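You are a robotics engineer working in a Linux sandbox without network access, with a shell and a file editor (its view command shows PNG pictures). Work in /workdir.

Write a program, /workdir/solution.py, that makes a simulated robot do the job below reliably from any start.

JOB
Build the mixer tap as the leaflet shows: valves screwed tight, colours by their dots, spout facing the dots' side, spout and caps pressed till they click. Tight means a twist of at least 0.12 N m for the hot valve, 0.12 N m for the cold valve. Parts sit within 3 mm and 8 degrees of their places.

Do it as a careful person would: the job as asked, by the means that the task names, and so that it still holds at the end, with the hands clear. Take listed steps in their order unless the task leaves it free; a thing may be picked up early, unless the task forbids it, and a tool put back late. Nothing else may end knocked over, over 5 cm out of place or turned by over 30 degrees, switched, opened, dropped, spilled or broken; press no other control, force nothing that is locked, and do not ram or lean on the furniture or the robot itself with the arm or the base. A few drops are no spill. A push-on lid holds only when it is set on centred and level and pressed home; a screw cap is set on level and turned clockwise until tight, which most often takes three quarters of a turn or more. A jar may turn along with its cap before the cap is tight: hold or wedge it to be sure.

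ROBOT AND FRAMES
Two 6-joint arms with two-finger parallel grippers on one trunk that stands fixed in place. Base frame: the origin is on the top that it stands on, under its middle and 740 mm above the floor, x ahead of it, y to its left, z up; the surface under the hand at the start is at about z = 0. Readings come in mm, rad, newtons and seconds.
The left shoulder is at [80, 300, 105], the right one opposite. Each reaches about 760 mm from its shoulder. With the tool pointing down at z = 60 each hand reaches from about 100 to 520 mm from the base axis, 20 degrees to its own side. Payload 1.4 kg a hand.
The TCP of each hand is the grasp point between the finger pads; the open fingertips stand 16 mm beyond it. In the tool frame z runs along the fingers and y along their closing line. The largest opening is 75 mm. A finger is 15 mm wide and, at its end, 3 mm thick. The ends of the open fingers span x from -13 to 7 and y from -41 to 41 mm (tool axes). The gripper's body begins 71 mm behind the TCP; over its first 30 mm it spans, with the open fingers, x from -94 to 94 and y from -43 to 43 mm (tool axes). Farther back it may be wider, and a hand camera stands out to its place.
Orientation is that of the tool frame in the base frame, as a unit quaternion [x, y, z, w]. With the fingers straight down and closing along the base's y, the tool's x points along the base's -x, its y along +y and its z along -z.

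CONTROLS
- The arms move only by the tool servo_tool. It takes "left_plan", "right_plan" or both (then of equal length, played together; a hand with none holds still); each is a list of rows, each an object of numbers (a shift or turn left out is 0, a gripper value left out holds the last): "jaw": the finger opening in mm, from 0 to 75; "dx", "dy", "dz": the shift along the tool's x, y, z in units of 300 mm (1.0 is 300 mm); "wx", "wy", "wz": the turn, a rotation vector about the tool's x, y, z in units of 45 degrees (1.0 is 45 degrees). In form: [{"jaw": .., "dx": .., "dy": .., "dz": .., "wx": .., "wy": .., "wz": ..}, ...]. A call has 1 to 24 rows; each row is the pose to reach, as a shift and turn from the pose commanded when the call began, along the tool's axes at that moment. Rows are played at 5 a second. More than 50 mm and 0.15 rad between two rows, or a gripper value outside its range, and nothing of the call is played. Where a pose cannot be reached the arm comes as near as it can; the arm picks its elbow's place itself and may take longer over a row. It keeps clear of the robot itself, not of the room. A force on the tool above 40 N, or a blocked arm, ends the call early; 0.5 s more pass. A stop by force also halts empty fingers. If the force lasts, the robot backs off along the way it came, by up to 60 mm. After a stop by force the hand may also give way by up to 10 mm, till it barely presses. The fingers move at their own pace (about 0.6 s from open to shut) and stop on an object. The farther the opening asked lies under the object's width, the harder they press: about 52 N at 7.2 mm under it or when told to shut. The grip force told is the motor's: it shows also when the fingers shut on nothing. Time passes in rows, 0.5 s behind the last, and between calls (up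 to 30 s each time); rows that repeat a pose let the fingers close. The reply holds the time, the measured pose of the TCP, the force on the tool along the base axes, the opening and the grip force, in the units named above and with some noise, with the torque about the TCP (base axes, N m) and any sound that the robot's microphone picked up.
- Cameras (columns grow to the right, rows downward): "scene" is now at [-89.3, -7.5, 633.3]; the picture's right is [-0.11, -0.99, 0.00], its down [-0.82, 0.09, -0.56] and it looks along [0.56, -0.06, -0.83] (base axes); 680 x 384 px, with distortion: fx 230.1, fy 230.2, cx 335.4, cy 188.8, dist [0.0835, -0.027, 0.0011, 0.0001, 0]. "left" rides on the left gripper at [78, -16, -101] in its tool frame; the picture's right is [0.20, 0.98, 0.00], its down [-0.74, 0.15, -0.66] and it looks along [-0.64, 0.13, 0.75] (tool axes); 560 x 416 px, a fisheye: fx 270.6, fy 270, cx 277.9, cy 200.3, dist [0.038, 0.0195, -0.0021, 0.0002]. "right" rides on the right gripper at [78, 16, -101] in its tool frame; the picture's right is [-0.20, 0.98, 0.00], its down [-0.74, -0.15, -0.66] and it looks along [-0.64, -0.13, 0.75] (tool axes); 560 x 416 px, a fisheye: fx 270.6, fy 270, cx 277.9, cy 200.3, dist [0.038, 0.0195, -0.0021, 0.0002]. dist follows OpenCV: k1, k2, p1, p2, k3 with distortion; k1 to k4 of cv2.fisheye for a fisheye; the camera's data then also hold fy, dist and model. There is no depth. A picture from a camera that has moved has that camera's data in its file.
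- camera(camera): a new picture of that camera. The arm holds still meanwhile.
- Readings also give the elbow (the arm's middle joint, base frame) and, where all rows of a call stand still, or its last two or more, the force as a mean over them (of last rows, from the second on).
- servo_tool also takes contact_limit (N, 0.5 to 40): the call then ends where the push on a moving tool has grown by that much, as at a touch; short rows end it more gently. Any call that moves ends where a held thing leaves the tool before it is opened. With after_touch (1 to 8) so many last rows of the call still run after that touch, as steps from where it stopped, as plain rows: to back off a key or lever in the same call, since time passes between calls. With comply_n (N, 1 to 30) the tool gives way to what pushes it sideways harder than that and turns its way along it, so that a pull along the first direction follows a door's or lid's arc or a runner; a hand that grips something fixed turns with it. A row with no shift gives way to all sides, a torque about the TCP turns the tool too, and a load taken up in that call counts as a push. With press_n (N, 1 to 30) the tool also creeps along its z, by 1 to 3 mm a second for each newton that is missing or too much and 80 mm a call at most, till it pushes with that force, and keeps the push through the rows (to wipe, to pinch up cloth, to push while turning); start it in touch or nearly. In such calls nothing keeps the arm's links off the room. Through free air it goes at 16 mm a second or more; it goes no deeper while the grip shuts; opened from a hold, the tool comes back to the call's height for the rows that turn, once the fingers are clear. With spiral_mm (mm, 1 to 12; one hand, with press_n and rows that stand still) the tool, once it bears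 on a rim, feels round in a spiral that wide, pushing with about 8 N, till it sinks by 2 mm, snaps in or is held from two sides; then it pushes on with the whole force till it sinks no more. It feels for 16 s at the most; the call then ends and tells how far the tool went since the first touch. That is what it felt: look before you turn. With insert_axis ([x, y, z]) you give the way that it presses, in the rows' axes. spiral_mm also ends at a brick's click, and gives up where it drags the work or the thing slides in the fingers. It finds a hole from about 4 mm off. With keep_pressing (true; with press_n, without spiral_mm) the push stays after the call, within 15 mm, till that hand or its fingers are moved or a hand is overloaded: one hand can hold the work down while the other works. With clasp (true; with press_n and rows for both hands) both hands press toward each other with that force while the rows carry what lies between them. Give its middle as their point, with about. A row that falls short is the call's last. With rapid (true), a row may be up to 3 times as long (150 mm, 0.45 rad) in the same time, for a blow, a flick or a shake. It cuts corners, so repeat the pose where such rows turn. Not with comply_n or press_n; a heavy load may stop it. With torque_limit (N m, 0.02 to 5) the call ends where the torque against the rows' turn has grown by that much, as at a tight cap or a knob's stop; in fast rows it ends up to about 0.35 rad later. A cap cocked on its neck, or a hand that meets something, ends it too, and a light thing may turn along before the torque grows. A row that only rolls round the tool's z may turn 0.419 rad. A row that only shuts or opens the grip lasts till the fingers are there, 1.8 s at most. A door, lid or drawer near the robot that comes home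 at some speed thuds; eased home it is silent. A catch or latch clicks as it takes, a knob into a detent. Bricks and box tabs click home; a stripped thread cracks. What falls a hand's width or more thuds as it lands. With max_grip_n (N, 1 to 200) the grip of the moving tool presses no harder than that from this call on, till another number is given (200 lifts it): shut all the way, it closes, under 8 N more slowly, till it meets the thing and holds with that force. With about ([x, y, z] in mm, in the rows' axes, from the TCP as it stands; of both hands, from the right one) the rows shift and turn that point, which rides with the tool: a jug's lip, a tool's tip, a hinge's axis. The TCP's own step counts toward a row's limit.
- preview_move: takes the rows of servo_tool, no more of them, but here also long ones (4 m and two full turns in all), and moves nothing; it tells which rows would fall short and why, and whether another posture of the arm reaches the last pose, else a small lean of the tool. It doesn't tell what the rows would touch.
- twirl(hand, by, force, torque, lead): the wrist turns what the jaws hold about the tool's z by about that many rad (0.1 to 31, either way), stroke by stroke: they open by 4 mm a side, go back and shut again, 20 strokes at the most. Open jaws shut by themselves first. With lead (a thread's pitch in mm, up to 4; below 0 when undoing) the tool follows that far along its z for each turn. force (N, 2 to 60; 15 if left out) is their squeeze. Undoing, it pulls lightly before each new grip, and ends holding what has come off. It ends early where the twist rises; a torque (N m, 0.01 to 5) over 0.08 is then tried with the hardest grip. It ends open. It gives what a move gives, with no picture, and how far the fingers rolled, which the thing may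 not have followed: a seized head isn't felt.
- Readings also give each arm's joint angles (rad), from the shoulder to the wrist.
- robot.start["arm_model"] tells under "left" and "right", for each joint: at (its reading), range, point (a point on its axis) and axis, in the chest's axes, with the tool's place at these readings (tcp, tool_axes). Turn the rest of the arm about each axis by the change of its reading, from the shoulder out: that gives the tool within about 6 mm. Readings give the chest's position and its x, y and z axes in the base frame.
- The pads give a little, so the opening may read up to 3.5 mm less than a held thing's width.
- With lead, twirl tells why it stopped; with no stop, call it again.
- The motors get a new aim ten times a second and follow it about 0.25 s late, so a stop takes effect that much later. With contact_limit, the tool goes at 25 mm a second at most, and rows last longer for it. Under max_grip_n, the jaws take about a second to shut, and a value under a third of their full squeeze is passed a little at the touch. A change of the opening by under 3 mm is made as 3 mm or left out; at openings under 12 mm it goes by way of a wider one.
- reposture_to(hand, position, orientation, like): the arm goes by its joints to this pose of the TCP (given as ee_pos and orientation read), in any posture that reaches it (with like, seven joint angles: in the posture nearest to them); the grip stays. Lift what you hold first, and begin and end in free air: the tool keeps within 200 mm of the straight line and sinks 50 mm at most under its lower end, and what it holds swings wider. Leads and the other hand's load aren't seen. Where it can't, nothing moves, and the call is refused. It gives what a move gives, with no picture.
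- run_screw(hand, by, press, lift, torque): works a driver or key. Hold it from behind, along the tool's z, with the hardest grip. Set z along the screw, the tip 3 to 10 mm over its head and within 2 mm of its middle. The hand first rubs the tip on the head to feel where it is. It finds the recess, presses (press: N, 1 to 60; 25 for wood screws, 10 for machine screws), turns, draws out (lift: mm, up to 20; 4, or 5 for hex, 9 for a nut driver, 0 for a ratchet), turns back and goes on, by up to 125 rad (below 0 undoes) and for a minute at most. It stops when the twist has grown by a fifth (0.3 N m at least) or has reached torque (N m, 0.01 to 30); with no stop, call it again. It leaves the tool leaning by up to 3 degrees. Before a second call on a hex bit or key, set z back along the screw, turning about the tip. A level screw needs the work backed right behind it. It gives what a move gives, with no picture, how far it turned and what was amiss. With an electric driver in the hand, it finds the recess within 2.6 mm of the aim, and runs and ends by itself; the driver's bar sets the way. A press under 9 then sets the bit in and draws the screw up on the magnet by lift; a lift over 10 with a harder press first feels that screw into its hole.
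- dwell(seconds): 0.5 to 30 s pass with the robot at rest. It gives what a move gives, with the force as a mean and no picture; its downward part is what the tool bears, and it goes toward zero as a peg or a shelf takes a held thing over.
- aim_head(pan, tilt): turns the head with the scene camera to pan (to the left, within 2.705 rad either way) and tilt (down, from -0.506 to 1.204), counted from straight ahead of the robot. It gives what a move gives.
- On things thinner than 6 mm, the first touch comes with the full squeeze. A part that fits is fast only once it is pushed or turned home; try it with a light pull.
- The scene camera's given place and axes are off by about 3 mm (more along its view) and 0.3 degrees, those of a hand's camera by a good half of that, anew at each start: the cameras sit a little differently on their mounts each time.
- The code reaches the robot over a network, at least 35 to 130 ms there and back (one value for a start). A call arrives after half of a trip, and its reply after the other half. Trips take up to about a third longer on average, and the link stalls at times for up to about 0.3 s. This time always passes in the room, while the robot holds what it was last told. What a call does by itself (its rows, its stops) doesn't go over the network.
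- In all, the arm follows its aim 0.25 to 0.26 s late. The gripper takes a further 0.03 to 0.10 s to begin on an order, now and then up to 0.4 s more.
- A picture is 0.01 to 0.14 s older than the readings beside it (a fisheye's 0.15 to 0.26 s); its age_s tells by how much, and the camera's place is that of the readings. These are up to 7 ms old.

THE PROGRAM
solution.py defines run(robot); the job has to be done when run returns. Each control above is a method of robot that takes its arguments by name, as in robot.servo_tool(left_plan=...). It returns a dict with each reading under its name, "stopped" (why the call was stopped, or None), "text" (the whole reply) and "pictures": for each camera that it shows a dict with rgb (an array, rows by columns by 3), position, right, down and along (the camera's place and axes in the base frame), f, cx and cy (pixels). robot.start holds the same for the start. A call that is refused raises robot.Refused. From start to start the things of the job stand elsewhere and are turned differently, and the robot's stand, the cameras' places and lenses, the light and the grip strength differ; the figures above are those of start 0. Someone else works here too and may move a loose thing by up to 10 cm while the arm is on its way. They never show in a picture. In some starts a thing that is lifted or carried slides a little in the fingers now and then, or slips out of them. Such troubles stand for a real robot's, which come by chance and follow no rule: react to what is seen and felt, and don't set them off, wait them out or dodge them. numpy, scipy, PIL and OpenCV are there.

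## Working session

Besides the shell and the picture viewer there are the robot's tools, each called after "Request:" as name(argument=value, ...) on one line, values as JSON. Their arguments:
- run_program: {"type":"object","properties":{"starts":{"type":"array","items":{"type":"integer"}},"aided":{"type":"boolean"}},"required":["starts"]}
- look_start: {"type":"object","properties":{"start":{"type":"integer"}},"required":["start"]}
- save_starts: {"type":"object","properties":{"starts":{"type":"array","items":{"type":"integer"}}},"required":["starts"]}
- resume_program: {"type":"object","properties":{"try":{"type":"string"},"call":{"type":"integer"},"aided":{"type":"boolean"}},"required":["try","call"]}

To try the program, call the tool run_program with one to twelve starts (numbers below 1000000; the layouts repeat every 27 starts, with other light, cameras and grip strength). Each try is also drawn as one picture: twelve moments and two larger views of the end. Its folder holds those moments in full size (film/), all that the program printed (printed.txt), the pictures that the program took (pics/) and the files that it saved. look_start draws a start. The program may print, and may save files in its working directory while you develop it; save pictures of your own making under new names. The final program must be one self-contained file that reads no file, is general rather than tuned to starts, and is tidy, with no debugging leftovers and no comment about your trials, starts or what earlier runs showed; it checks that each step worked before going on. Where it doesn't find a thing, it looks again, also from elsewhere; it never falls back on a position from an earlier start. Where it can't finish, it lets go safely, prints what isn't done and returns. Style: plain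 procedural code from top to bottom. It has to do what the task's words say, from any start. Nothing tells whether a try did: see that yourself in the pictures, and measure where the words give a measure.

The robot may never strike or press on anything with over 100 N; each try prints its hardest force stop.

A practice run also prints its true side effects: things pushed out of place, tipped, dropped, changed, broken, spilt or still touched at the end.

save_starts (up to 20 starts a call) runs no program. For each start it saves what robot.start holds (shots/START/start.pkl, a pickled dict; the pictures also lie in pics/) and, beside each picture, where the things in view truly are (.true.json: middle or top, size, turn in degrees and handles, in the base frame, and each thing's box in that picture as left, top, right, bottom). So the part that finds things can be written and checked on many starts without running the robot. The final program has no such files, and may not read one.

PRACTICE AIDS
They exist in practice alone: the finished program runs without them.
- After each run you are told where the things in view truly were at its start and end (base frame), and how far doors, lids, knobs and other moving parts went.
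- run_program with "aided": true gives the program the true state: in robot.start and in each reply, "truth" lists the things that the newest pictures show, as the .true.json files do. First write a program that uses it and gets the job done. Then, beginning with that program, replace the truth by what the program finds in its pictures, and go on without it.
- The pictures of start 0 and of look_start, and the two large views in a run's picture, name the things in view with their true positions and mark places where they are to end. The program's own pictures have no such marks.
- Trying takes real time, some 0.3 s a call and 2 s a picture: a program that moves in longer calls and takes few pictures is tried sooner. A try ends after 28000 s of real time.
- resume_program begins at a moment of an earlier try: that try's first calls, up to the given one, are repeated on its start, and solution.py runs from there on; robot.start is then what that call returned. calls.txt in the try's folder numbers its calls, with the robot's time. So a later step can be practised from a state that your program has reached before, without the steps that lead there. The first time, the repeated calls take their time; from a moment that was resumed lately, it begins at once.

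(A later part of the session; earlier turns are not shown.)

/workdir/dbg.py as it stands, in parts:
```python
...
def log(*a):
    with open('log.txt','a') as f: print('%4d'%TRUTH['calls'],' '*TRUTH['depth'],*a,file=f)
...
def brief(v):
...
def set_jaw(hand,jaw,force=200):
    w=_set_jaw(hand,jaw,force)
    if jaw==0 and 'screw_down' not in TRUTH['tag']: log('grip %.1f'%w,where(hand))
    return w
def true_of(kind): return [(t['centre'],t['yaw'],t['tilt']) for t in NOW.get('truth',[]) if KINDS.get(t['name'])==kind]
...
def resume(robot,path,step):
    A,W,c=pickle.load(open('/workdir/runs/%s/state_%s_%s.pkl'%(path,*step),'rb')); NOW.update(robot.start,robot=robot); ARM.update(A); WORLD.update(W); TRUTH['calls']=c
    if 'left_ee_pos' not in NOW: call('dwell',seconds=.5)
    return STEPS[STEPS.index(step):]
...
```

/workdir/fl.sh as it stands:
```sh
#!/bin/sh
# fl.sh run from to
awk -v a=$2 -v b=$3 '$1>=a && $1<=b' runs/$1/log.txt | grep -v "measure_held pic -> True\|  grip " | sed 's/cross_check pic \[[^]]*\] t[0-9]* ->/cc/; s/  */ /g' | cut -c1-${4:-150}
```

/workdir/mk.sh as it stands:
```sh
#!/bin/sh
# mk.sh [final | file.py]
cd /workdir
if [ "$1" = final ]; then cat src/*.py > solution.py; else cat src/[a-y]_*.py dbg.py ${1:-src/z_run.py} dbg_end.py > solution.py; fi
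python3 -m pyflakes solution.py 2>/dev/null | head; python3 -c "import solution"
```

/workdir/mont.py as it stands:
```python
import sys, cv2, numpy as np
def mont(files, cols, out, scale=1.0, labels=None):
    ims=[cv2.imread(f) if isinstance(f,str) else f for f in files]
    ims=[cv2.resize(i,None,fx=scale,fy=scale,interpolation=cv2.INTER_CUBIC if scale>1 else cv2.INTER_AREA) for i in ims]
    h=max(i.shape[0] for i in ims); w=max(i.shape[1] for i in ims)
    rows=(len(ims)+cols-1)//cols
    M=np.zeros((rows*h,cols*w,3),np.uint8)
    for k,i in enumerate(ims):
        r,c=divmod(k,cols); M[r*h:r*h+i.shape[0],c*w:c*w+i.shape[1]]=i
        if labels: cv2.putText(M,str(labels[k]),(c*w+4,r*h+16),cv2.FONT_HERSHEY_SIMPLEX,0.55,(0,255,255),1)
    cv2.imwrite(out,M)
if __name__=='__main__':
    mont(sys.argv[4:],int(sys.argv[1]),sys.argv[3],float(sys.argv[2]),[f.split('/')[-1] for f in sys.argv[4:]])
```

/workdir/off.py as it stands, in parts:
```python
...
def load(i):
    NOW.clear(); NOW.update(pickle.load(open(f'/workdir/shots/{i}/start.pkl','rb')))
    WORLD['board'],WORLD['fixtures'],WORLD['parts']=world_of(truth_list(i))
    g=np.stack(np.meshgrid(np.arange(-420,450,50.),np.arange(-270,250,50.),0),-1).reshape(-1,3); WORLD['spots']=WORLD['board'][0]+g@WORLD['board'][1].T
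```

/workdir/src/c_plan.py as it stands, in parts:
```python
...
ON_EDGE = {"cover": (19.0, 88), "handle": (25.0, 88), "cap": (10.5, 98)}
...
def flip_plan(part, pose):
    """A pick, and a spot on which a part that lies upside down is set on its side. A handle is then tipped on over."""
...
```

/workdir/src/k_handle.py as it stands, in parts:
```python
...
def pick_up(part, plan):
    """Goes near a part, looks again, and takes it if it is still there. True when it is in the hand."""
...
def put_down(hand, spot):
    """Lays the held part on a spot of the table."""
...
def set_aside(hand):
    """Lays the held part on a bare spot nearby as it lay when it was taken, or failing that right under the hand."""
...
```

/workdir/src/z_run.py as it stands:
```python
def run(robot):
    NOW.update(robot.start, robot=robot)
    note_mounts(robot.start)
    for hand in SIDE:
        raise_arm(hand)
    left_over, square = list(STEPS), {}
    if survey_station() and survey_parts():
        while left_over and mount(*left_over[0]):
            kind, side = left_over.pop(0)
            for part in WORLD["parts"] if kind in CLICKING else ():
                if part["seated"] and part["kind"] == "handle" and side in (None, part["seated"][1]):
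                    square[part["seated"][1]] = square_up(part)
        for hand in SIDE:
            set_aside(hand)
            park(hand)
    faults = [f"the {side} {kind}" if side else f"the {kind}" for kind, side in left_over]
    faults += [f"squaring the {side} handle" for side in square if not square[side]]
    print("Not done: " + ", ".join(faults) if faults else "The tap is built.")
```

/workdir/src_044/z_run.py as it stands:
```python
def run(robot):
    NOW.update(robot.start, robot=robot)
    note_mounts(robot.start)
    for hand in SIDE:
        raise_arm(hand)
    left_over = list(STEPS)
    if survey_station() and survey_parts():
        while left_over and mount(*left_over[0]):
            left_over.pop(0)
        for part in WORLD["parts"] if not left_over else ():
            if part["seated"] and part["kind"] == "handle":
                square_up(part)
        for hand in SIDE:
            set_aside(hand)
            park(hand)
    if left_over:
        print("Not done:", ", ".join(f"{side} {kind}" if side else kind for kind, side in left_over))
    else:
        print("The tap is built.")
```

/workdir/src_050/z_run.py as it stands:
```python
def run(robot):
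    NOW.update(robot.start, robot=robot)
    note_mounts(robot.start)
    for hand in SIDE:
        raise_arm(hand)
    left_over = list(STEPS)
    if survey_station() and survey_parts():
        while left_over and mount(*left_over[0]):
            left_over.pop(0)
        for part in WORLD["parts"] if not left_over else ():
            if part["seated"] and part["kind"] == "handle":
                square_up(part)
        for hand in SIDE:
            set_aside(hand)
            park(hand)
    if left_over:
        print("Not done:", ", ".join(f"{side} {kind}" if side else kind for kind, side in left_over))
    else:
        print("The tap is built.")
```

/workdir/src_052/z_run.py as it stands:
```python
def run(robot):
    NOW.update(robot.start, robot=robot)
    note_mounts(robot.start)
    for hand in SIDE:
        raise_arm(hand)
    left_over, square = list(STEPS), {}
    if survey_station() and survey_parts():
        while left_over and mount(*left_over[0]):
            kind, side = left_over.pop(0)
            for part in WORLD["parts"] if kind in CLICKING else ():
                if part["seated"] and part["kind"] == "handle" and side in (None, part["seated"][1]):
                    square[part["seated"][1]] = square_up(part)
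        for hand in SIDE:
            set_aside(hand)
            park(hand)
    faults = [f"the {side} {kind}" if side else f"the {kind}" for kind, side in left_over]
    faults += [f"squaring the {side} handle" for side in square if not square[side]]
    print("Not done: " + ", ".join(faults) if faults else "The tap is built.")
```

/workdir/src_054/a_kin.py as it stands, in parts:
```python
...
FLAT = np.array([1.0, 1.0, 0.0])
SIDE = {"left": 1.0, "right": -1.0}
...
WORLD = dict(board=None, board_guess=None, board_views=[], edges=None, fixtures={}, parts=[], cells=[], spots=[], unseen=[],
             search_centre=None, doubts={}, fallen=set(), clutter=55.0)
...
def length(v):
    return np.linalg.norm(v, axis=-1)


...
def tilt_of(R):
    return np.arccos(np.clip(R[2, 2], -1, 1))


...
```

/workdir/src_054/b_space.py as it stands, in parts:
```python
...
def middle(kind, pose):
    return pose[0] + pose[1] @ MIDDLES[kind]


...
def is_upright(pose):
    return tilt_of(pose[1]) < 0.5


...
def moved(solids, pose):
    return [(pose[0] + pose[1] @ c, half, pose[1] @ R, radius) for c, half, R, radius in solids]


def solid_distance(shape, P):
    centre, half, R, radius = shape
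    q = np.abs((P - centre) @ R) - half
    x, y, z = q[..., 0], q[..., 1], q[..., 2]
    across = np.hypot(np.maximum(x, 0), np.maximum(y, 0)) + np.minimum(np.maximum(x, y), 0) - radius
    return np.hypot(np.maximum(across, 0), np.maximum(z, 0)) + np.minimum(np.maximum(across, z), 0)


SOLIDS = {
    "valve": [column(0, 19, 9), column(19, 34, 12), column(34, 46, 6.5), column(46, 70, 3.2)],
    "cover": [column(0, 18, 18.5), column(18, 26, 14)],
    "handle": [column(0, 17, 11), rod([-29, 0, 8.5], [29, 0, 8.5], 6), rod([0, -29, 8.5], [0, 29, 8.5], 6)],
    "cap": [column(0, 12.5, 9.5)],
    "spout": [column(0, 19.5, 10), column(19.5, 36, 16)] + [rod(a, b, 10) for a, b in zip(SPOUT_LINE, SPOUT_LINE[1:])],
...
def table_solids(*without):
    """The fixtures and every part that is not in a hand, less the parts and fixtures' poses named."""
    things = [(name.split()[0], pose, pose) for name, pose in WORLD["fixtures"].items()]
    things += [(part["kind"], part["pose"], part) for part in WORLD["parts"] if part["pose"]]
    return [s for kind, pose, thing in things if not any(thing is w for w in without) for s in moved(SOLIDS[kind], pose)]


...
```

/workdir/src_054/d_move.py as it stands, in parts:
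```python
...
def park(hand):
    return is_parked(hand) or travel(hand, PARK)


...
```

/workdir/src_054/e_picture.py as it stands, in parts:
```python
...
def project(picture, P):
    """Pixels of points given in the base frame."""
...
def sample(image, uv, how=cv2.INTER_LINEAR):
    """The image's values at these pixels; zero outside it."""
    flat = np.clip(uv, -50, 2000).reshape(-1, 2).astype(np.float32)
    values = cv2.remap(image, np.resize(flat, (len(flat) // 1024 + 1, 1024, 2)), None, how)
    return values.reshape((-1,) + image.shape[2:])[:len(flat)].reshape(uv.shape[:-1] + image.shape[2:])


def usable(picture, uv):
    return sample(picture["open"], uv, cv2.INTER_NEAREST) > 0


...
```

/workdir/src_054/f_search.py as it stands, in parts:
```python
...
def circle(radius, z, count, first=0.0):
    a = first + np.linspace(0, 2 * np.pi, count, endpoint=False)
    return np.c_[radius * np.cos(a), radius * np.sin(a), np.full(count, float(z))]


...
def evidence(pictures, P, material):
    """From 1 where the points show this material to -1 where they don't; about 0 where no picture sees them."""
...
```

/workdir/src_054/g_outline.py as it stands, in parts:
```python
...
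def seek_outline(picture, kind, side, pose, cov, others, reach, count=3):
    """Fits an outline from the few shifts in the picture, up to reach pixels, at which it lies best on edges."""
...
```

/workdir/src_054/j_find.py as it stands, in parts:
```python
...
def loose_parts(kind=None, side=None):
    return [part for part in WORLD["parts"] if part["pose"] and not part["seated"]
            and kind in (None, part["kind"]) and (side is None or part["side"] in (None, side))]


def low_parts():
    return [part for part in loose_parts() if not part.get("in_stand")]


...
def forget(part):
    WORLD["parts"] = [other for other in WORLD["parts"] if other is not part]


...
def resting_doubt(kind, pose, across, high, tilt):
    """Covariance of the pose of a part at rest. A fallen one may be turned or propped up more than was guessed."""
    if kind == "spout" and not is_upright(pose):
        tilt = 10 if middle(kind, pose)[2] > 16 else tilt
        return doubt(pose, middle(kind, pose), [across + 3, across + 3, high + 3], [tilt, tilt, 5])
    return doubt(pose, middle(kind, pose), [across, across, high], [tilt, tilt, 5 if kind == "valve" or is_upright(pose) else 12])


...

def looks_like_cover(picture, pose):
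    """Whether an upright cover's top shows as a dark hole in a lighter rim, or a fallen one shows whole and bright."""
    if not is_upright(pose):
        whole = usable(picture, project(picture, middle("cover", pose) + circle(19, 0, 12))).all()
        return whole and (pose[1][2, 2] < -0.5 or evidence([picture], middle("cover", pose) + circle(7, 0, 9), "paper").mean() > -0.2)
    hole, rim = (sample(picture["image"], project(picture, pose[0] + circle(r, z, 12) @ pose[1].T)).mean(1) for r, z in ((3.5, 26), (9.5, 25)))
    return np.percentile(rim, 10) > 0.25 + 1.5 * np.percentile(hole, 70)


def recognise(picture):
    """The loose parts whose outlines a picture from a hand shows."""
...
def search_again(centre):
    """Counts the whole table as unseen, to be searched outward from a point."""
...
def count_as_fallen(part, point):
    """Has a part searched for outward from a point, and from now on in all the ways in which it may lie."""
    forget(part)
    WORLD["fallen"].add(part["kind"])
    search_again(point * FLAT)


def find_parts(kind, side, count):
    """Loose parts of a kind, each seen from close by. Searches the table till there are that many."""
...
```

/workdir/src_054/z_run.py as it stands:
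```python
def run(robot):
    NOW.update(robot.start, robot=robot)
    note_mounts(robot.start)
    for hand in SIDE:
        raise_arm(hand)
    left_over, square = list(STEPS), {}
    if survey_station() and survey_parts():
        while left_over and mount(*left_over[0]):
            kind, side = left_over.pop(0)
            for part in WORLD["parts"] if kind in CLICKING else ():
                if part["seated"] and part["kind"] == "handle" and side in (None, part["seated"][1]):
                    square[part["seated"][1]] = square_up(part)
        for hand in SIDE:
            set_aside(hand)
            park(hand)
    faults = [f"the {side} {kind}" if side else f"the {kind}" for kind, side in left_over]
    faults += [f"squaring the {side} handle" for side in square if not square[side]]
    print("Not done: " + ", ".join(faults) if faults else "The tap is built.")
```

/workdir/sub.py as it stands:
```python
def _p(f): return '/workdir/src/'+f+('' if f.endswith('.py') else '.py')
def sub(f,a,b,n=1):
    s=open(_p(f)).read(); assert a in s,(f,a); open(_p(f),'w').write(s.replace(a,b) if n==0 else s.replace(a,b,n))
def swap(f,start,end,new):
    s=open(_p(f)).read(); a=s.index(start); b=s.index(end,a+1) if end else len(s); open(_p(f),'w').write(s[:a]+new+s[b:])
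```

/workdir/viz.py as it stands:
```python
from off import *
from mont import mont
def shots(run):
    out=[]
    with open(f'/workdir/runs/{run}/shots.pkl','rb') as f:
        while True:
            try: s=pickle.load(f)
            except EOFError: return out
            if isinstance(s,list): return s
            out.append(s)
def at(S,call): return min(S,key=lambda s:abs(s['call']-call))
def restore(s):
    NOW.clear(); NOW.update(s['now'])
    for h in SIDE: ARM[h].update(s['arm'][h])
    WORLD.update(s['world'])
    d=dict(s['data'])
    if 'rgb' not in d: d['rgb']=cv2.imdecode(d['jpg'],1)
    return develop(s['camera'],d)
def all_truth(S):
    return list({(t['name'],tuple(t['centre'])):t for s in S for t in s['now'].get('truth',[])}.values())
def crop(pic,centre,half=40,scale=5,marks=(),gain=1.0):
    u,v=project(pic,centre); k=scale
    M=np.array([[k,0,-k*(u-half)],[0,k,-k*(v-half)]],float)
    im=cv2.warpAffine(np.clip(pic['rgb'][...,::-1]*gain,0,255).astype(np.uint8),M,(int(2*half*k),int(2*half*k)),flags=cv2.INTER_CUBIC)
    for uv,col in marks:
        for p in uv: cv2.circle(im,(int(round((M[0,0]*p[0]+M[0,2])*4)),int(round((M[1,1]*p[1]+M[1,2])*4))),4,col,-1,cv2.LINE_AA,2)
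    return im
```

```bash
cd /workdir; cat > ph.py <<'E'
# fallen covers/caps recognised: true or phantom
from viz import *
import pickle
rows=[]
for run,lo,hi in [a.split(':') for a in sys.argv[1:]]:
    S=shots(run); seen=set()
    for s in S:
        if s['camera'] in SIDE and int(lo)<s['call']<int(hi) and 'cover' in s['world']['fallen'] and 'observe' not in s['tag'] and not s['tag'].endswith(('feed','screw_down')):
            pic=restore(s)
            for p in recognise(pic):
                if p['kind'] in('cover','cap') and not is_upright(p['pose']):
                    c=middle(p['kind'],p['pose']); T=[t for t in s['now']['truth'] if p['kind'] in t['name'] and length(np.array(t['centre'])-c)<25]
                    f=seek_outline(pic,p['kind'],p['side'],p['pose'],resting_doubt(p['kind'],p['pose'],4,1,1),table_solids(*low_parts()),6,2)
                    im=crop(pic,c,30,2.5); cv2.putText(im,'%s %d %s'%(run[9:],s['call'],'T%d'%T[0]['tilt'] if T else 'PH'),(2,12),0,0.45,(0,255,255),1)
                    cv2.putText(im,'t%d %.2f/%d d%d'%(57.3*tilt_of(p['pose'][1]),f['share'],f['support'],p['range']),(2,145),0,0.42,(0,255,255),1)
                    rows.append((bool(T),im,run,s['call'],p))
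pickle.dump([r[:1]+r[2:] for r in rows],open('ph.pkl','wb'))
ims=[r[1] for r in rows if not r[0]][:40]+[r[1] for r in rows if r[0]][:30]; ims+=[np.zeros_like(ims[0])]*(-len(ims)%10)
cv2.imwrite('v1.png',np.vstack([np.hstack(ims[i:i+10]) for i in range(0,len(ims),10)])); print(len(rows),sum(r[0] for r in rows))
E
time python3 ph.py 057_start84:760:835 057_start79:360:700 057_start78:480:660 057_start77:330:400 057_start82:395:700
```

```text
19 2
real	5m2.912s
user	5m2.864s
sys	0m0.578s
```

View /workdir/v1.png

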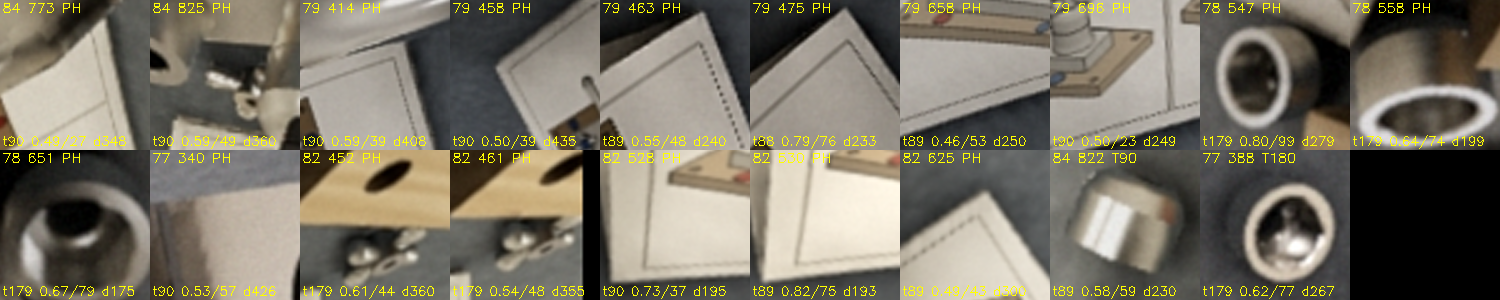

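```bash
cd /workdir; cat > ph2.py <<'E'
from viz import *
C={}
for true,run,call,p in pickle.load(open('ph.pkl','rb')):
    if run not in C: C={run:shots(run)}
    pic=restore(at(C[run],call)); c=middle('cover',p['pose'])
    face=sample(pic['image'],project(pic,c+np.vstack([circle(r,0,12) for r in (3,6,9,12)]))).mean(1)
    print(true,run,call,round(57.3*tilt_of(p['pose'][1])),np.percentile(face,[15,85]),'ratio %.2f'%np.divide(*np.percentile(face,[85,15])),'table %.2f'%(evidence([pic],c*FLAT+circle(34,0,16),'table')>0).mean(),'leaflet %.0f'%min(solid_distance(s,c) for s in moved(SOLIDS['leaflet'],WORLD['fixtures']['leaflet'])))
E
python3 ph2.py
```

```text
False 057_start84 773 90 [2.02 2.1 ] ratio 1.04 table 0.38 leaflet -6
True 057_start84 822 90 [1.13 2.16] ratio 1.92 table 1.00 leaflet 322
False 057_start84 825 90 [0.29 1.59] ratio 5.52 table 0.31 leaflet 102
False 057_start79 414 90 [1.53 1.66] ratio 1.09 table 0.31 leaflet -1
False 057_start79 458 90 [1.81 1.94] ratio 1.07 table 0.50 leaflet 5
False 057_start79 463 89 [1.08 1.24] ratio 1.14 table 0.56 leaflet 1
False 057_start79 475 88 [1.16 1.24] ratio 1.07 table 0.56 leaflet -1
False 057_start79 658 90 [2.1 2.3] ratio 1.10 table 0.44 leaflet 3
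False 057_start79 696 90 [1.51 2.34] ratio 1.55 table 0.31 leaflet -6
False 057_start78 547 180 [0.19 1.29] ratio 6.84 table 0.31 leaflet 28
False 057_start78 558 180 [0.45 1.14] ratio 2.54 table 0.31 leaflet 26
False 057_start78 651 180 [0.04 0.88] ratio 22.57 table 0.44 leaflet 28
False 057_start77 340 90 [1.22 1.33] ratio 1.09 table 0.62 leaflet 599
True 057_start77 388 180 [0.24 1.89] ratio 7.90 table 0.81 leaflet 207
False 057_start82 452 180 [0.53 2.34] ratio 4.37 table 0.25 leaflet 83
False 057_start82 461 179 [0.49 1.61] ratio 3.28 table 0.31 leaflet 67
False 057_start82 528 91 [1.52 1.69] ratio 1.11 table 0.56 leaflet -1
False 057_start82 530 89 [1.77 1.97] ratio 1.12 table 0.62 leaflet -0
False 057_start82 625 89 [2.23 2.49] ratio 1.12 table 0.69 leaflet 14
```

```bash
cd /workdir; cat > e1.py <<'E'
from sub import *
swap('j_find','def looks_like_cover','    hole, rim =','''def looks_like_cover(picture, pose):
    """Whether an upright cover's top shows as a dark hole in a lighter rim, or a fallen one shows whole and gleaming."""
    if not is_upright(pose):
        centre = middle("cover", pose)
        face = sample(picture["image"], project(picture, centre + np.vstack([circle(r, 0, 12) for r in (3, 6, 9, 12)]))).mean(1)
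        dull, bright = np.percentile(face, [15, 85])
        return usable(picture, project(picture, centre + circle(19, 0, 12))).all() and bright > max(1.3 * dull, 0.7)
''')
E
python3 e1.py; cat > r.py <<'E'
def knock(kind,side,target):
    # lays a part on its side (90) or drops it so that it lands on its head (180)
    for attempt in range(5):
        for hand in SIDE: set_aside(hand)
        parts=find_parts(kind,side,1)
        if not parts: return
        part=parts[0]
        if not is_upright(part['pose']) and (target==90 or part['pose'][1][2,2]<-0.7): return
        old=ON_EDGE[kind]; gf=grasp_families
        ON_EDGE[kind]=(old[0]+3,85) if is_upright(part['pose']) else (14 if kind=='cover' else 9,165)
        globals()['grasp_families']=lambda k,u: gf(k,False)
        plan=flip_plan(part,part['pose']); ON_EDGE[kind]=old; globals()['grasp_families']=gf
        log('KNOCK',brief(plan))
        if not plan: return
        part['lay']=part['pose']
        if pick_up(part,plan) and put_down(plan['hand'],plan['spot']): count_as_fallen(part,plan['spot'][0])
        log('KNOCKED',true_of(kind))
        for p in loose_parts(kind,side): forget(p)
_mount2=mount
DONE=set()
def mount(kind,side,*a):
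    if kind in('cover','cap') and (kind,side) not in DONE and side=='cold':
        DONE.add((kind,side)); knock(kind,side,180); search_again(WORLD['search_centre'])
    return _mount2(kind,side,*a)
E
cat src/z_run.py >> r.py; ./mk.sh r.py; cat dbg_end.py
```

```text
_run=run
def run(robot):
    try: _run(robot)
    except Exception: log(traceback.format_exc()); print(traceback.format_exc()[-600:])
    log('cpu',time.process_time())
```

Request:
run_program(starts=[85,86,87,88,89,90], aided=true)

```text
start 85: the program ran to its end; ended at 1612 s after 787 calls; force stops 0; side effects: none; picture: runs/058_start85/film.png
truly, at the start (base frame, mm): valve cover middle [361.0, 182.0, 13.0], turned 154.0 degrees; cross handle middle [356.0, -150.0, 9.0], turned -159.0 degrees; valve cover middle [275.0, 101.0, 13.0], turned -24.0 degrees; cross handle middle [246.0, -141.0, 9.0], turned 80.0 degrees; hot valve middle [456.0, -136.0, 11.0], turned 100.0 degrees; index cap middle [57.0, 65.0, 6.0], turned 126.0 degrees; cold valve middle [613.0, -135.0, 11.0], turned 7.0 degrees; index cap middle [530.0, 2.0, 6.0], turned 30.0 degrees; spout middle [160.0, -107.0, 88.0], turned 180.0 degrees; tap leaflet middle [420.0, -340.0, 133.0], turned -174.0 degrees
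truly, at the end (base frame, mm): valve cover middle [435.0, 1.0, 75.0], turned 87.0 degrees; cross handle middle [285.0, 0.0, 97.0], turned -93.0 degrees; valve cover middle [286.0, 0.0, 75.0], turned -144.0 degrees; cross handle middle [435.0, 0.0, 97.0], turned 1.0 degrees; index cap middle [435.0, 0.0, 113.0], turned -130.0 degrees; index cap middle [285.0, 0.0, 113.0], turned 45.0 degrees; spout middle [361.0, 43.0, 123.0], turned 179.0 degrees
The tap is built.

start 86: the program ran to its end; ended at 1692 s after 908 calls; force stops 0; side effects: none; picture: runs/058_start86/film.png
truly, at the start (base frame, mm): valve cover middle [341.0, 299.0, 13.0], turned 10.0 degrees; cross handle middle [475.0, 79.0, 9.0], turned 20.0 degrees; valve cover middle [224.0, 160.0, 13.0], turned 119.0 degrees; cross handle middle [133.0, 69.0, 9.0], turned 62.0 degrees; hot valve middle [596.0, 191.0, 11.0], turned -158.0 degrees; index cap middle [115.0, -181.0, 6.0], turned -25.0 degrees; cold valve middle [683.0, 266.0, 11.0], turned 22.0 degrees; index cap middle [707.0, 403.0, 6.0], turned 100.0 degrees; spout middle [295.0, -69.0, 88.0], turned -135.0 degrees; tap leaflet middle [605.0, -81.0, 133.0], turned -127.0 degrees
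truly, at the end (base frame, mm): valve cover middle [414.0, 201.0, 75.0], turned -5.0 degrees; cross handle middle [307.0, 95.0, 97.0], turned -46.0 degrees; valve cover middle [307.0, 95.0, 75.0], turned 59.0 degrees; cross handle middle [414.0, 202.0, 97.0], turned 45.0 degrees; index cap middle [414.0, 202.0, 113.0], turned 65.0 degrees; index cap middle [308.0, 95.0, 113.0], turned 100.0 degrees; spout middle [331.0, 179.0, 123.0], turned -135.0 degrees
The tap is built.

start 87: the program ran to its end; ended at 1508 s after 828 calls; force stops 0; side effects: none; picture: runs/058_start87/film.png
truly, at the start (base frame, mm): valve cover middle [462.0, 328.0, 13.0], turned 50.0 degrees; cross handle middle [324.0, 293.0, 9.0], turned -82.0 degrees; valve cover middle [177.0, -111.0, 13.0], turned -169.0 degrees; cross handle middle [226.0, 253.0, 9.0], turned 128.0 degrees; hot valve middle [550.0, 157.0, 11.0], turned -77.0 degrees; index cap middle [182.0, 71.0, 6.0], turned 111.0 degrees; cold valve middle [726.0, 131.0, 11.0], turned -134.0 degrees; index cap middle [447.0, 420.0, 6.0], turned -136.0 degrees; spout middle [295.0, -69.0, 88.0], turned -135.0 degrees; tap leaflet middle [567.0, -113.0, 133.0], turned -135.0 degrees
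truly, at the end (base frame, mm): valve cover middle [307.0, 95.0, 75.0], turned 5.0 degrees; cross handle middle [414.0, 202.0, 97.0], turned -134.0 degrees; valve cover middle [414.0, 202.0, 75.0], turned -134.0 degrees; cross handle middle [307.0, 95.0, 97.0], turned 45.0 degrees; index cap middle [414.0, 202.0, 113.0], turned 126.0 degrees; index cap middle [308.0, 95.0, 113.0], turned 57.0 degrees; spout middle [331.0, 179.0, 123.0], turned -136.0 degrees
The tap is built.

start 88: the program ran to its end; ended at 1416 s after 727 calls; force stops 0; side effects: none; picture: runs/058_start88/film.png
truly, at the start (base frame, mm): valve cover middle [546.0, 352.0, 13.0], turned 39.0 degrees; cross handle middle [340.0, 347.0, 9.0], turned 10.0 degrees; valve cover middle [164.0, 55.0, 13.0], turned -168.0 degrees; cross handle middle [163.0, -133.0, 9.0], turned -10.0 degrees; hot valve middle [492.0, 102.0, 11.0], turned -169.0 degrees; index cap middle [15.0, -106.0, 6.0], turned 7.0 degrees; cold valve middle [478.0, 380.0, 11.0], turned -156.0 degrees; index cap middle [465.0, 462.0, 6.0], turned -87.0 degrees; spout middle [260.0, -104.0, 88.0], turned -135.0 degrees; tap leaflet middle [610.0, -55.0, 133.0], turned -132.0 degrees
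truly, at the end (base frame, mm): valve cover middle [273.0, 60.0, 75.0], turned -5.0 degrees; cross handle middle [272.0, 60.0, 97.0], turned -40.0 degrees; valve cover middle [378.0, 167.0, 75.0], turned -48.0 degrees; cross handle middle [379.0, 166.0, 97.0], turned 48.0 degrees; index cap middle [378.0, 166.0, 113.0], turned -170.0 degrees; index cap middle [272.0, 60.0, 113.0], turned 77.0 degrees; spout middle [295.0, 143.0, 123.0], turned -135.0 degrees
The tap is built.

start 89: the program ran to its end; ended at 1585 s after 795 calls; force stops 0; side effects: none; picture: runs/058_start89/film.png
truly, at the start (base frame, mm): valve cover middle [191.0, -62.0, 13.0], turned 42.0 degrees; cross handle middle [114.0, -18.0, 9.0], turned -150.0 degrees; valve cover middle [745.0, -275.0, 13.0], turned 113.0 degrees; cross handle middle [336.0, -363.0, 9.0], turned -33.0 degrees; hot valve middle [354.0, -89.0, 11.0], turned 66.0 degrees; index cap middle [534.0, -511.0, 6.0], turned 28.0 degrees; cold valve middle [297.0, -28.0, 42.0], turned 100.0 degrees; index cap middle [139.0, -81.0, 6.0], turned 37.0 degrees; spout middle [599.0, -306.0, 88.0], turned -45.0 degrees; tap leaflet middle [593.0, -11.0, 133.0], turned -45.0 degrees
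truly, at the end (base frame, mm): valve cover middle [329.0, -187.0, 75.0], turned 12.0 degrees; cross handle middle [329.0, -187.0, 97.0], turned 45.0 degrees; valve cover middle [435.0, -293.0, 75.0], turned -162.0 degrees; cross handle middle [435.0, -294.0, 98.0], turned -42.0 degrees; index cap middle [329.0, -187.0, 113.0], turned 72.0 degrees; index cap middle [435.0, -293.0, 113.0], turned 66.0 degrees; spout middle [351.0, -271.0, 123.0], turned -45.0 degrees
The tap is built.

start 90: the program ran to its end; ended at 1276 s after 659 calls; force stops 0; side effects: none; picture: runs/058_start90/film.png
truly, at the start (base frame, mm): valve cover middle [353.0, 36.0, 13.0], turned 120.0 degrees; cross handle middle [447.0, 155.0, 9.0], turned 111.0 degrees; valve cover middle [101.0, -59.0, 13.0], turned 171.0 degrees; cross handle middle [-66.0, -81.0, 9.0], turned 57.0 degrees; hot valve middle [502.0, 233.0, 42.0], turned -135.0 degrees; index cap middle [79.0, 2.0, 6.0], turned 50.0 degrees; cold valve middle [630.0, 248.0, 11.0], turned 102.0 degrees; index cap middle [457.0, 413.0, 6.0], turned -154.0 degrees; spout middle [224.0, -69.0, 88.0], turned -135.0 degrees; tap leaflet middle [571.0, -44.0, 133.0], turned -139.0 degrees
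truly, at the end (base frame, mm): valve cover middle [237.0, 95.0, 75.0], turned 105.0 degrees; cross handle middle [343.0, 201.0, 97.0], turned 133.0 degrees; valve cover middle [343.0, 201.0, 75.0], turned -83.0 degrees; cross handle middle [237.0, 95.0, 97.0], turned 42.0 degrees; index cap middle [343.0, 202.0, 113.0], turned 143.0 degrees; index cap middle [237.0, 95.0, 113.0], turned 99.0 degrees; spout middle [260.0, 179.0, 123.0], turned -135.0 degrees
The tap is built.
```

```bash
cd /workdir; rm -rf src_058; cp -r src src_058; python3 summ.py 058 | cut -c1-900; grep -H "KNOCKED" runs/058_*/log.txt | cut -c10-150
```

```text
058_start85 o17 calls 787 cpu 164 | 118:va-ho R~ o L h? z0.14 | 239:va-co R~ reach@255 o L w miss@305 z0.51 | 381:co-ho L z-0.8 | 425:co-co R z-0.5 | 477:ha-ho R refit!479 pick_up!479 R w z-0.3/-0 | 527:ha-co R w z-0.5/-4 | 572:ca-ho L w snap F18 z-2.1 | 626:sq-ha o z0.09/10 o z0.03/9 take_again@631 o z0.24/1 o z0.08/4 | 656:ca-co R w h? snap F18 z-0.4 | 710:sq-ha o z0.03/-4 o z0.00/-4 | 717:sp-No R w w z0.63/-0 true-1 t1 snap F20 z-3.6/-1 | 773:sq-ha o z0.00/1 o z0.06/1 | 780:sq-ha o z-0.3/-6 o z0.02/-1
058_start86 o21 calls 908 cpu 200 | 121:va-ho L~ STOP@134(the held thing left th) put_down!134 o L~ o L w miss@195 feed!202 o L w miss@252 miss@269 z0.45 | 338:va-co L~ o L miss@389 z0.26 | 452:co-ho L z-0.3 | 499:co-co R z-1.1 | 554:ha-ho L z-0.2/2 | 598:ha-co L z-0.7/-0 | 636:ca-ho L pick_up!639 L reach@651 w snap F22 z-2.6 | 702:sq-ha o z0.08/7 o z-0.1/8 take_again@707 o z-0.1/-0 o z-0.1/0 | 727:ca-co L w snap F9 z-1.6 | 770:sq-ha o z0.25/-0 o z0.03/-2 | 775:sp-No R w miss@810 miss@828 miss@845 w z1.14/-0 true0 t1 snap F23 z-2.2/-1 | 894:sq-ha o z0.21/-4 o z0.15/-3 | 901:sq-ha o z-0.0/0 o z-0.0/0
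058_start87 o4 calls 828 cpu 169 | 73:va-ho L~ o L w miss@139 feed!143 o L w z0.37 | 242:va-co L drag@242 p4 p4 p4 p4 p4 p4 o L drag@261 p4 p4 p4 p4 p4 reach@274 p4 reach@275 o L drag@278 p4 p4 p4 o L~ o L z-0.3 | 397:co-ho L held@409 z-0.5 | 451:co-co L z-0.2 | 498:ha-ho L w z-0.1/-0 | 546:ha-co L w z-0.6/-0 | 594:ca-ho L w c? w feed!615 snap F18 z-0.4 | 652:sq-ha o z0.05/1 o z0.07/2 | 657:ca-co L w snap F23 z-1.0 | 711:sq-ha o z0.00/-4 o z0.01/-5 take_again@715 o z-0.2/2 o z-0.1/1 | 733:sp-No R w w z0.58/0 true0 t1 snap F22 z-2.2/-1 | 796:sq-ha o z-0.0/-31 o z-0.1/-30 take_again@804 o z-0.0/1 o z0.04/1 | 820:sq-ha o z0.06/1 o z0.03/3
058_start88 o27 calls 727 cpu 142 | 163:va-ho L z0.30 | 242:va-co L z-0.3 | 322:co-ho L z-0.6 | 369:co-co L z-0.3 | 418:ha-ho L z-0.1/2 | 460:ha-co L z-0.8/-2 | 499:ca-ho L w snap F14 z-2.3 | 554:sq-ha o z0.07/3 o z0.04/3 | 558:ca-co L w snap F23 z-1.2 | 614:sq-ha o z-0.0/-1 o z0.25/-0 | 619:sp-No R w miss@659 miss@676 w z1.64/0 true0 t0 snap F15 z-2.1/0 | 713:sq-ha o z0.29/3 o z0.40/5 | 720:sq-ha o z0.05/3 o z0.19/4
058_start89 o23 x o calls 795 cpu 157 | 125:va-ho R z-0.6 | 199:va-co R w z-0.7 | 290:co-ho R z-0.3 | 340:co-co NOPLAN | 340:sp-No-Tr R w w w o z-1.1/-1 R drag@394 p4 p4 p4 p4 p4 o11 R drag@438 p4 p4 p4 p4 p4 p4 p4 o R z-0.7 | 513:ha-ho L w c? w z-0.6/-4 | 559:ha-co R w c? w c? z-0.4/-1 | 607:ca-ho R w snap F19 z-2.2 | 655:sq-ha o z0.27/-1 o z-0.0/-0 | 659:ca-co R w snap F11 z-3.5 | 704:sq-ha o z0.07/3 o z0.22/2 | 709:sp-No o z-1.2/-1 z-6.2/-0 press_again@713 take_again@713 w z0.18/-2 w z0.37/-0 true0 t2 snap F18 press_again!756 z-2.7/-0 | 757:sq-ha o z0.33/2 o z0.28/2 | 764:sq-ha o z0.08/-25 o z0.04/-26 take_again@769 o z0.03/0 o z-0.0/0
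058_start90 o9 calls 659 cpu 139 | 85:va-ho L w z-0.0 | 173:va-co L~ o L z0.33 | 277:co-ho L z-1.0 | 325:co-co L z-0.6 | 372:ha-ho L w zNone o z-0.5/-2 | 421:ha-co R h? w c? z-0.6/-2 | 474:ca-ho L refit!479 pick_up!479 o L w c? snap F21 z-1.0 | 537:sq-ha o z-0.0/-2 o z-0.0/-2 | 541:ca-co L w snap F0 z-0.9 | 576:sq-ha o z-0.3/-4 o z-0.0/-3 | 580:sp-No R w w z1.86/1 true0 t1 snap F21 z-1.6/0 | 645:sq-ha o z0.18/-2 o z0.00/-2 | 652:sq-ha o z0.06/-3 o z-0.1/-2
```

```bash
cd /workdir; grep -H "KNOCK" runs/058_*/log.txt | cut -c10-150; ./fl.sh 058_start87 733 822 150 | grep -v "push\|observe" | head -60
```

```text
start85/log.txt: 425  KNOCK None
start85/log.txt: 656  KNOCK None
start86/log.txt: 499  KNOCK None
start86/log.txt: 727  KNOCK None
start87/log.txt: 451  KNOCK None
start87/log.txt: 657  KNOCK None
start88/log.txt: 369  KNOCK None
start88/log.txt: 558  KNOCK None
start89/log.txt: 340  KNOCK None
start89/log.txt: 659  KNOCK None
start90/log.txt: 325  KNOCK None
start90/log.txt: 541  KNOCK None
 733 look_at [308.3 96.1 121.5] 130 210 -> pic 
 733 off_seat pic handle [308.3 96.1 88.5] t0 [0.40, 0.40, 0.60] 0.50 [-0.7 -0.5 -0.3 -0.2 0. 0.2 0.3 0.5 0.7] -> [-0.18, 0.021, 0.3] 
 733 square_up -> True 
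 733 parts [' spout [ 324.9 -100. 7. ] t0']
 733 mount spout None
 733 plan_for [ spout [ 324.9 -100. 7. ] t0] None -> [ spout [ 324.9 -100. 7. ] t0, plan right w18 j44 s-1.3 tool [ 322.9 -107.3 92.9] lean 59] 
 733 pick_up spout [ 324.9 -100. 7. ] t0 plan right w18 j44 s-1.3 tool [ 322.9 -107.3 92.9] lean 59
 738 refit pic spout [324.7 -99.8 7. ] t0 -> True 
 744 lower right [ 321.9 -107.8 90.7] t120 6 [-0.2 -0.8 0.5] 8 -> True at [ 321.3 -107.5 90.2] F [-1.1 -0.5 1.3] w 43.9
 748 measure_held -> True shift [-1.9 0.2 2.2] turn [-0.6 -0.5 -0.3]
 748 pick_up -> True 
 748 put_in_place right None False
 748 feed right [ 0. 0. 43.] t0
 754 watch -> True eye [ 36. -150. 196.]
 762 lower right [359.3 139. 145.7] t120 -> True at [359.8 138.7 145.8] F [-0.7 -0.5 0. ] w 18.5
 767 lower right [359.3 139.1 130.7] t120 3 -> True at [359.8 139.4 129.7] F [ 0.4 0.8 -0.1] w 18.5
 770 feed -> True 
 770 press_home right spout [361.3 149.2 43. ] t0
 770 face_front right spout [361.3 149.2 43. ] t0
 771 watch -> True eye [ 9. -274. 207.]
 772 off_seat pic spout [361.3 149.2 43. ] t0 [0.40, 0.40, 2] 1.20 [-0.3 -0.2 -0.2 -0.1 -0.1 0. 0.1 0.1 0.2 0.2 0.3] -> [0.58, 0.004, 0.2] 
 773 face_front -> None ['[ 1. -41.8 125. ] y0 t1']
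 790 SOUND heard: snap
 793 press_home -> None at [359.7 135.7 120.5] F [2.4 6.8 4.8] w 18.5
 795 put_in_place -> None 
 796 off_seat pic spout [361.3 149.2 43. ] t0 -> [-2.25, -0.020, 0.4] 
 796 mount -> True 
 796 square_up handle [308.3 96.1 88.5] t0
 801 look_at [308.3 96.1 121.5] 130 210 -> pic 
 801 off_seat pic handle [308.3 96.1 88.5] t0 [0.40, 0.40, 0.60] 0.50 [-0.7 -0.5 -0.3 -0.2 0. 0.2 0.3 0.5 0.7] -> [-0.09, -0.537, 0.3] 
 804 look_at [308.3 96.1 121.5] 130 210 -> pic 
 804 off_seat pic handle [308.3 96.1 88.5] t0 [0.40, 0.40, 0.60] 0.50 [-0.7 -0.5 -0.3 -0.2 0. 0.2 0.3 0.5 0.7] -> [-0.19, -0.532, 0.3] 
 804 turn_by handle [308.3 96.1 88.5] t0 [308.3 96.1 88.5] t0 0.53
 804 take_again handle [308.3 96.1 88.5] t0 [308.3 96.1 88.5] t0 0.53
 811 lower left [310.2 96.3 111.4] t165 6 [-0.3 -0.1 1. ] 8 -> True at [310.5 96.5 111.2] F [-0.6 -0.5 0.5] w 74.9
 812 take_again -> plan left w57 j75 s-1.5 tool [309.3 96.4 109.3] lean 14 
 816 turn_by -> 0.54 
 818 look_at [308.3 96.1 121.5] 130 210 -> pic 
 818 off_seat pic handle [308.3 96.1 88.5] t0 [0.40, 0.40, 0.60] 0.50 [-0.7 -0.5 -0.3 -0.2 0. 0.2 0.3 0.5 0.7] -> [-0.03, 0.026, 0.4] 
 820 look_at [308.3 96.1 121.5] 130 210 -> pic 
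 820 off_seat pic handle [308.3 96.1 88.5] t0 [0.40, 0.40, 0.60] 0.50 [-0.7 -0.5 -0.3 -0.2 0. 0.2 0.3 0.5 0.7] -> [0.04, 0.020, 0.3] 
 820 square_up -> True 
 820 square_up handle [414.3 202.3 88.5] t0
```

```bash
cd /workdir; cat mkr.sh; sed -n '/^def resume_at/,$p' dbg.py; sed -i "s/        globals()\['grasp_families'\]=lambda k,u: gf(k,False)/        pass/" r.py; cp r.py knock.py; grep -n "mount cover cold" runs/057_start{77,78,84}/log.txt
```

```text
#!/bin/sh
# mkr.sh run kind side
cd /workdir; S="'$3'"; [ "$3" = None ] && S=None
cat > r.py <<F
def run(robot):
    left_over = resume(robot,'$1',('$2',$S))
    while left_over and mount(*left_over[0]): left_over.pop(0)
    for part in WORLD['parts']:
        if part['seated'] and part['kind']=='handle': square_up(part)
    for hand in SIDE:
        set_aside(hand); park(hand)
    print(left_over)
F
./mk.sh r.py; grep " mount $2 $3" runs/$1/log.txt
def resume_at(robot,path,call_no):
    with open('/workdir/runs/%s/shots.pkl'%path,'rb') as f:
        while True:
            s=pickle.load(f)
            if s['call']>=call_no: break
    assert s['call']==call_no,s['call']
    NOW.update(robot.start,robot=robot); ARM.update(s['arm']); WORLD.update(s['world']); TRUTH['calls']=call_no
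    for h in SIDE:
        if ARM[h]['held']: ARM[h]['held']=[p for p in WORLD['parts'] if p['pose'] is None][0]
    if 'left_ee_pos' not in NOW: call('dwell',seconds=.5)
_nudge=nudge
def nudge(hand,shift,*a,**k):
    if TRUTH['tag'][-1:]==['feed']: log('nudge_up')
    return _nudge(hand,shift,*a,**k)
runs/057_start77/log.txt:158: 383  mount cover cold
runs/057_start78/log.txt:246: 529  mount cover cold
runs/057_start84/log.txt:410: 816  mount cover cold
```

```bash
cd /workdir; for x in 77:383 78:529 84:816; do sed -n "$((${x#*:}+0)),$((${x#*:}+1))p" runs/057_start${x%:*}/calls.txt | cut -c1-100; done; head -3 runs/057_start77/calls.txt | cut -c1-150
```

```text
383 871.7 s camera
384 877.6 s servo_tool
529 1211.8 s camera
530 1216.6 s servo_tool
816 1807.6 s camera
817 1812.3 s servo_tool
1 5.6 s servo_tool
2 7.6 s servo_tool
3 13.1 s servo_tool
```

```bash
cd /workdir; (sed "s/if kind in('cover','cap') and/if kind in('cap',) and/; /^def run/,\$d" knock.py; cat <<'E'
def run(robot):
    t=robot.start['t']; path='057_start%d'%min((abs(t-a),b) for a,b in((871.7,77),(1211.8,78),(1807.6,84)))[1]
    left_over = resume(robot,path,('cover','cold'))
    for step in (('cover','cold'),('handle','cold'),('cap','cold')):
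        print(step,mount(*step))
    for hand in SIDE:
        set_aside(hand); park(hand)
E
) > r.py; ./mk.sh r.py
```

```text
(no output)
```

Request:
resume_program(try="runs/057_start77", call=383, aided=true)

```text
start 77: the program ran to its end; ended at 1444 s after 278 calls; force stops 0; side effects: none; picture: runs/059_start77/film.png
truly, at the start (base frame, mm): valve cover middle [139.0, 516.0, 13.0], turned 179.0 degrees; cross handle middle [-33.0, 482.0, 9.0], turned -53.0 degrees; valve cover middle [150.0, -43.0, 13.0], turned 99.0 degrees; cross handle middle [358.0, -25.0, 9.0], turned -117.0 degrees; hot valve middle [364.0, 358.0, 11.0], turned -154.0 degrees; index cap middle [273.0, 12.0, 6.0], turned -137.0 degrees; cold valve middle [399.0, 534.0, 11.0], turned -139.0 degrees; index cap middle [214.0, 589.0, 6.0], turned -88.0 degrees; spout middle [357.0, 110.0, 88.0], turned -90.0 degrees; tap leaflet middle [582.0, 222.0, 133.0], turned -89.0 degrees
truly, at the end (base frame, mm): valve cover middle [250.0, 385.0, 75.0], turned 89.0 degrees; cross handle middle [250.0, 235.0, 97.0], turned -94.0 degrees; valve cover middle [250.0, 235.0, 75.0], turned 178.0 degrees; cross handle middle [358.0, -25.0, 9.0], turned -117.0 degrees; hot valve middle [250.0, 385.0, 77.0], turned 131.0 degrees; index cap middle [291.0, -36.0, 6.0], turned -152.0 degrees; index cap middle [250.0, 235.0, 113.0], turned -117.0 degrees; spout middle [357.0, 110.0, 88.0], turned -90.0 degrees
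('cover', 'cold') True
('handle', 'cold') True
('cap', 'cold') True
```

Request:
resume_program(try="runs/057_start78", call=529, aided=true)

```text
start 78: the program ran to its end; ended at 1470 s after 182 calls; force stops 0; side effects: none; picture: runs/060_start78/film.png
truly, at the start (base frame, mm): valve cover middle [192.0, 381.0, 13.0], turned 164.0 degrees; cross handle middle [255.0, 542.0, 9.0], turned 3.0 degrees; valve cover middle [126.0, -73.0, 13.0], turned -8.0 degrees; cross handle middle [331.0, 141.0, 9.0], turned 31.0 degrees; hot valve middle [423.0, 371.0, 11.0], turned 29.0 degrees; index cap middle [-66.0, 85.0, 6.0], turned -144.0 degrees; cold valve middle [354.0, 463.0, 11.0], turned 0.0 degrees; index cap middle [444.0, 448.0, 6.0], turned -147.0 degrees; spout middle [189.0, 37.0, 88.0], turned -135.0 degrees; tap leaflet middle [446.0, 2.0, 133.0], turned -139.0 degrees
truly, at the end (base frame, mm): valve cover middle [308.0, 307.0, 75.0], turned -137.0 degrees; cross handle middle [202.0, 201.0, 97.0], turned -132.0 degrees; valve cover middle [70.0, 118.0, 13.0], turned -121.0 degrees; cross handle middle [331.0, 141.0, 9.0], turned 31.0 degrees; hot valve middle [308.0, 308.0, 77.0], turned 38.0 degrees; index cap middle [-66.0, 85.0, 6.0], turned -144.0 degrees; cold valve middle [202.0, 202.0, 77.0], turned -45.0 degrees; index cap middle [202.0, 202.0, 113.0], turned -148.0 degrees; spout middle [189.0, 37.0, 88.0], turned -135.0 degrees
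('cover', 'cold') True
('handle', 'cold') True
('cap', 'cold') True
```

Request:
resume_program(try="runs/057_start84", call=816, aided=true)

```text
start 84: the program ran to its end; ended at 2042 s after 152 calls; force stops 0; side effects: none; picture: runs/061_start84/film.png
truly, at the start (base frame, mm): valve cover middle [266.0, 515.0, 13.0], turned -18.0 degrees; cross handle middle [192.0, 396.0, 9.0], turned -83.0 degrees; valve cover middle [82.0, 38.0, 13.0], turned 178.0 degrees; cross handle middle [324.0, 97.0, 9.0], turned -170.0 degrees; hot valve middle [326.0, 392.0, 11.0], turned -126.0 degrees; index cap middle [14.0, -175.0, 6.0], turned 123.0 degrees; cold valve middle [563.0, 352.0, 11.0], turned -64.0 degrees; index cap middle [588.0, 456.0, 6.0], turned 50.0 degrees; spout middle [189.0, -33.0, 88.0], turned -135.0 degrees; tap leaflet middle [530.0, 37.0, 133.0], turned -145.0 degrees
truly, at the end (base frame, mm): valve cover middle [202.0, 131.0, 75.0], turned -46.0 degrees; cross handle middle [202.0, 131.0, 97.0], turned 133.0 degrees; valve cover middle [308.0, 237.0, 75.0], turned -123.0 degrees; cross handle middle [324.0, 97.0, 9.0], turned -170.0 degrees; hot valve middle [308.0, 237.0, 77.0], turned -134.0 degrees; index cap middle [14.0, -175.0, 6.0], turned 123.0 degrees; index cap middle [202.0, 131.0, 113.0], turned 20.0 degrees; spout middle [189.0, -33.0, 88.0], turned -135.0 degrees
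('cover', 'cold') True
('handle', 'cold') True
('cap', 'cold') True
```

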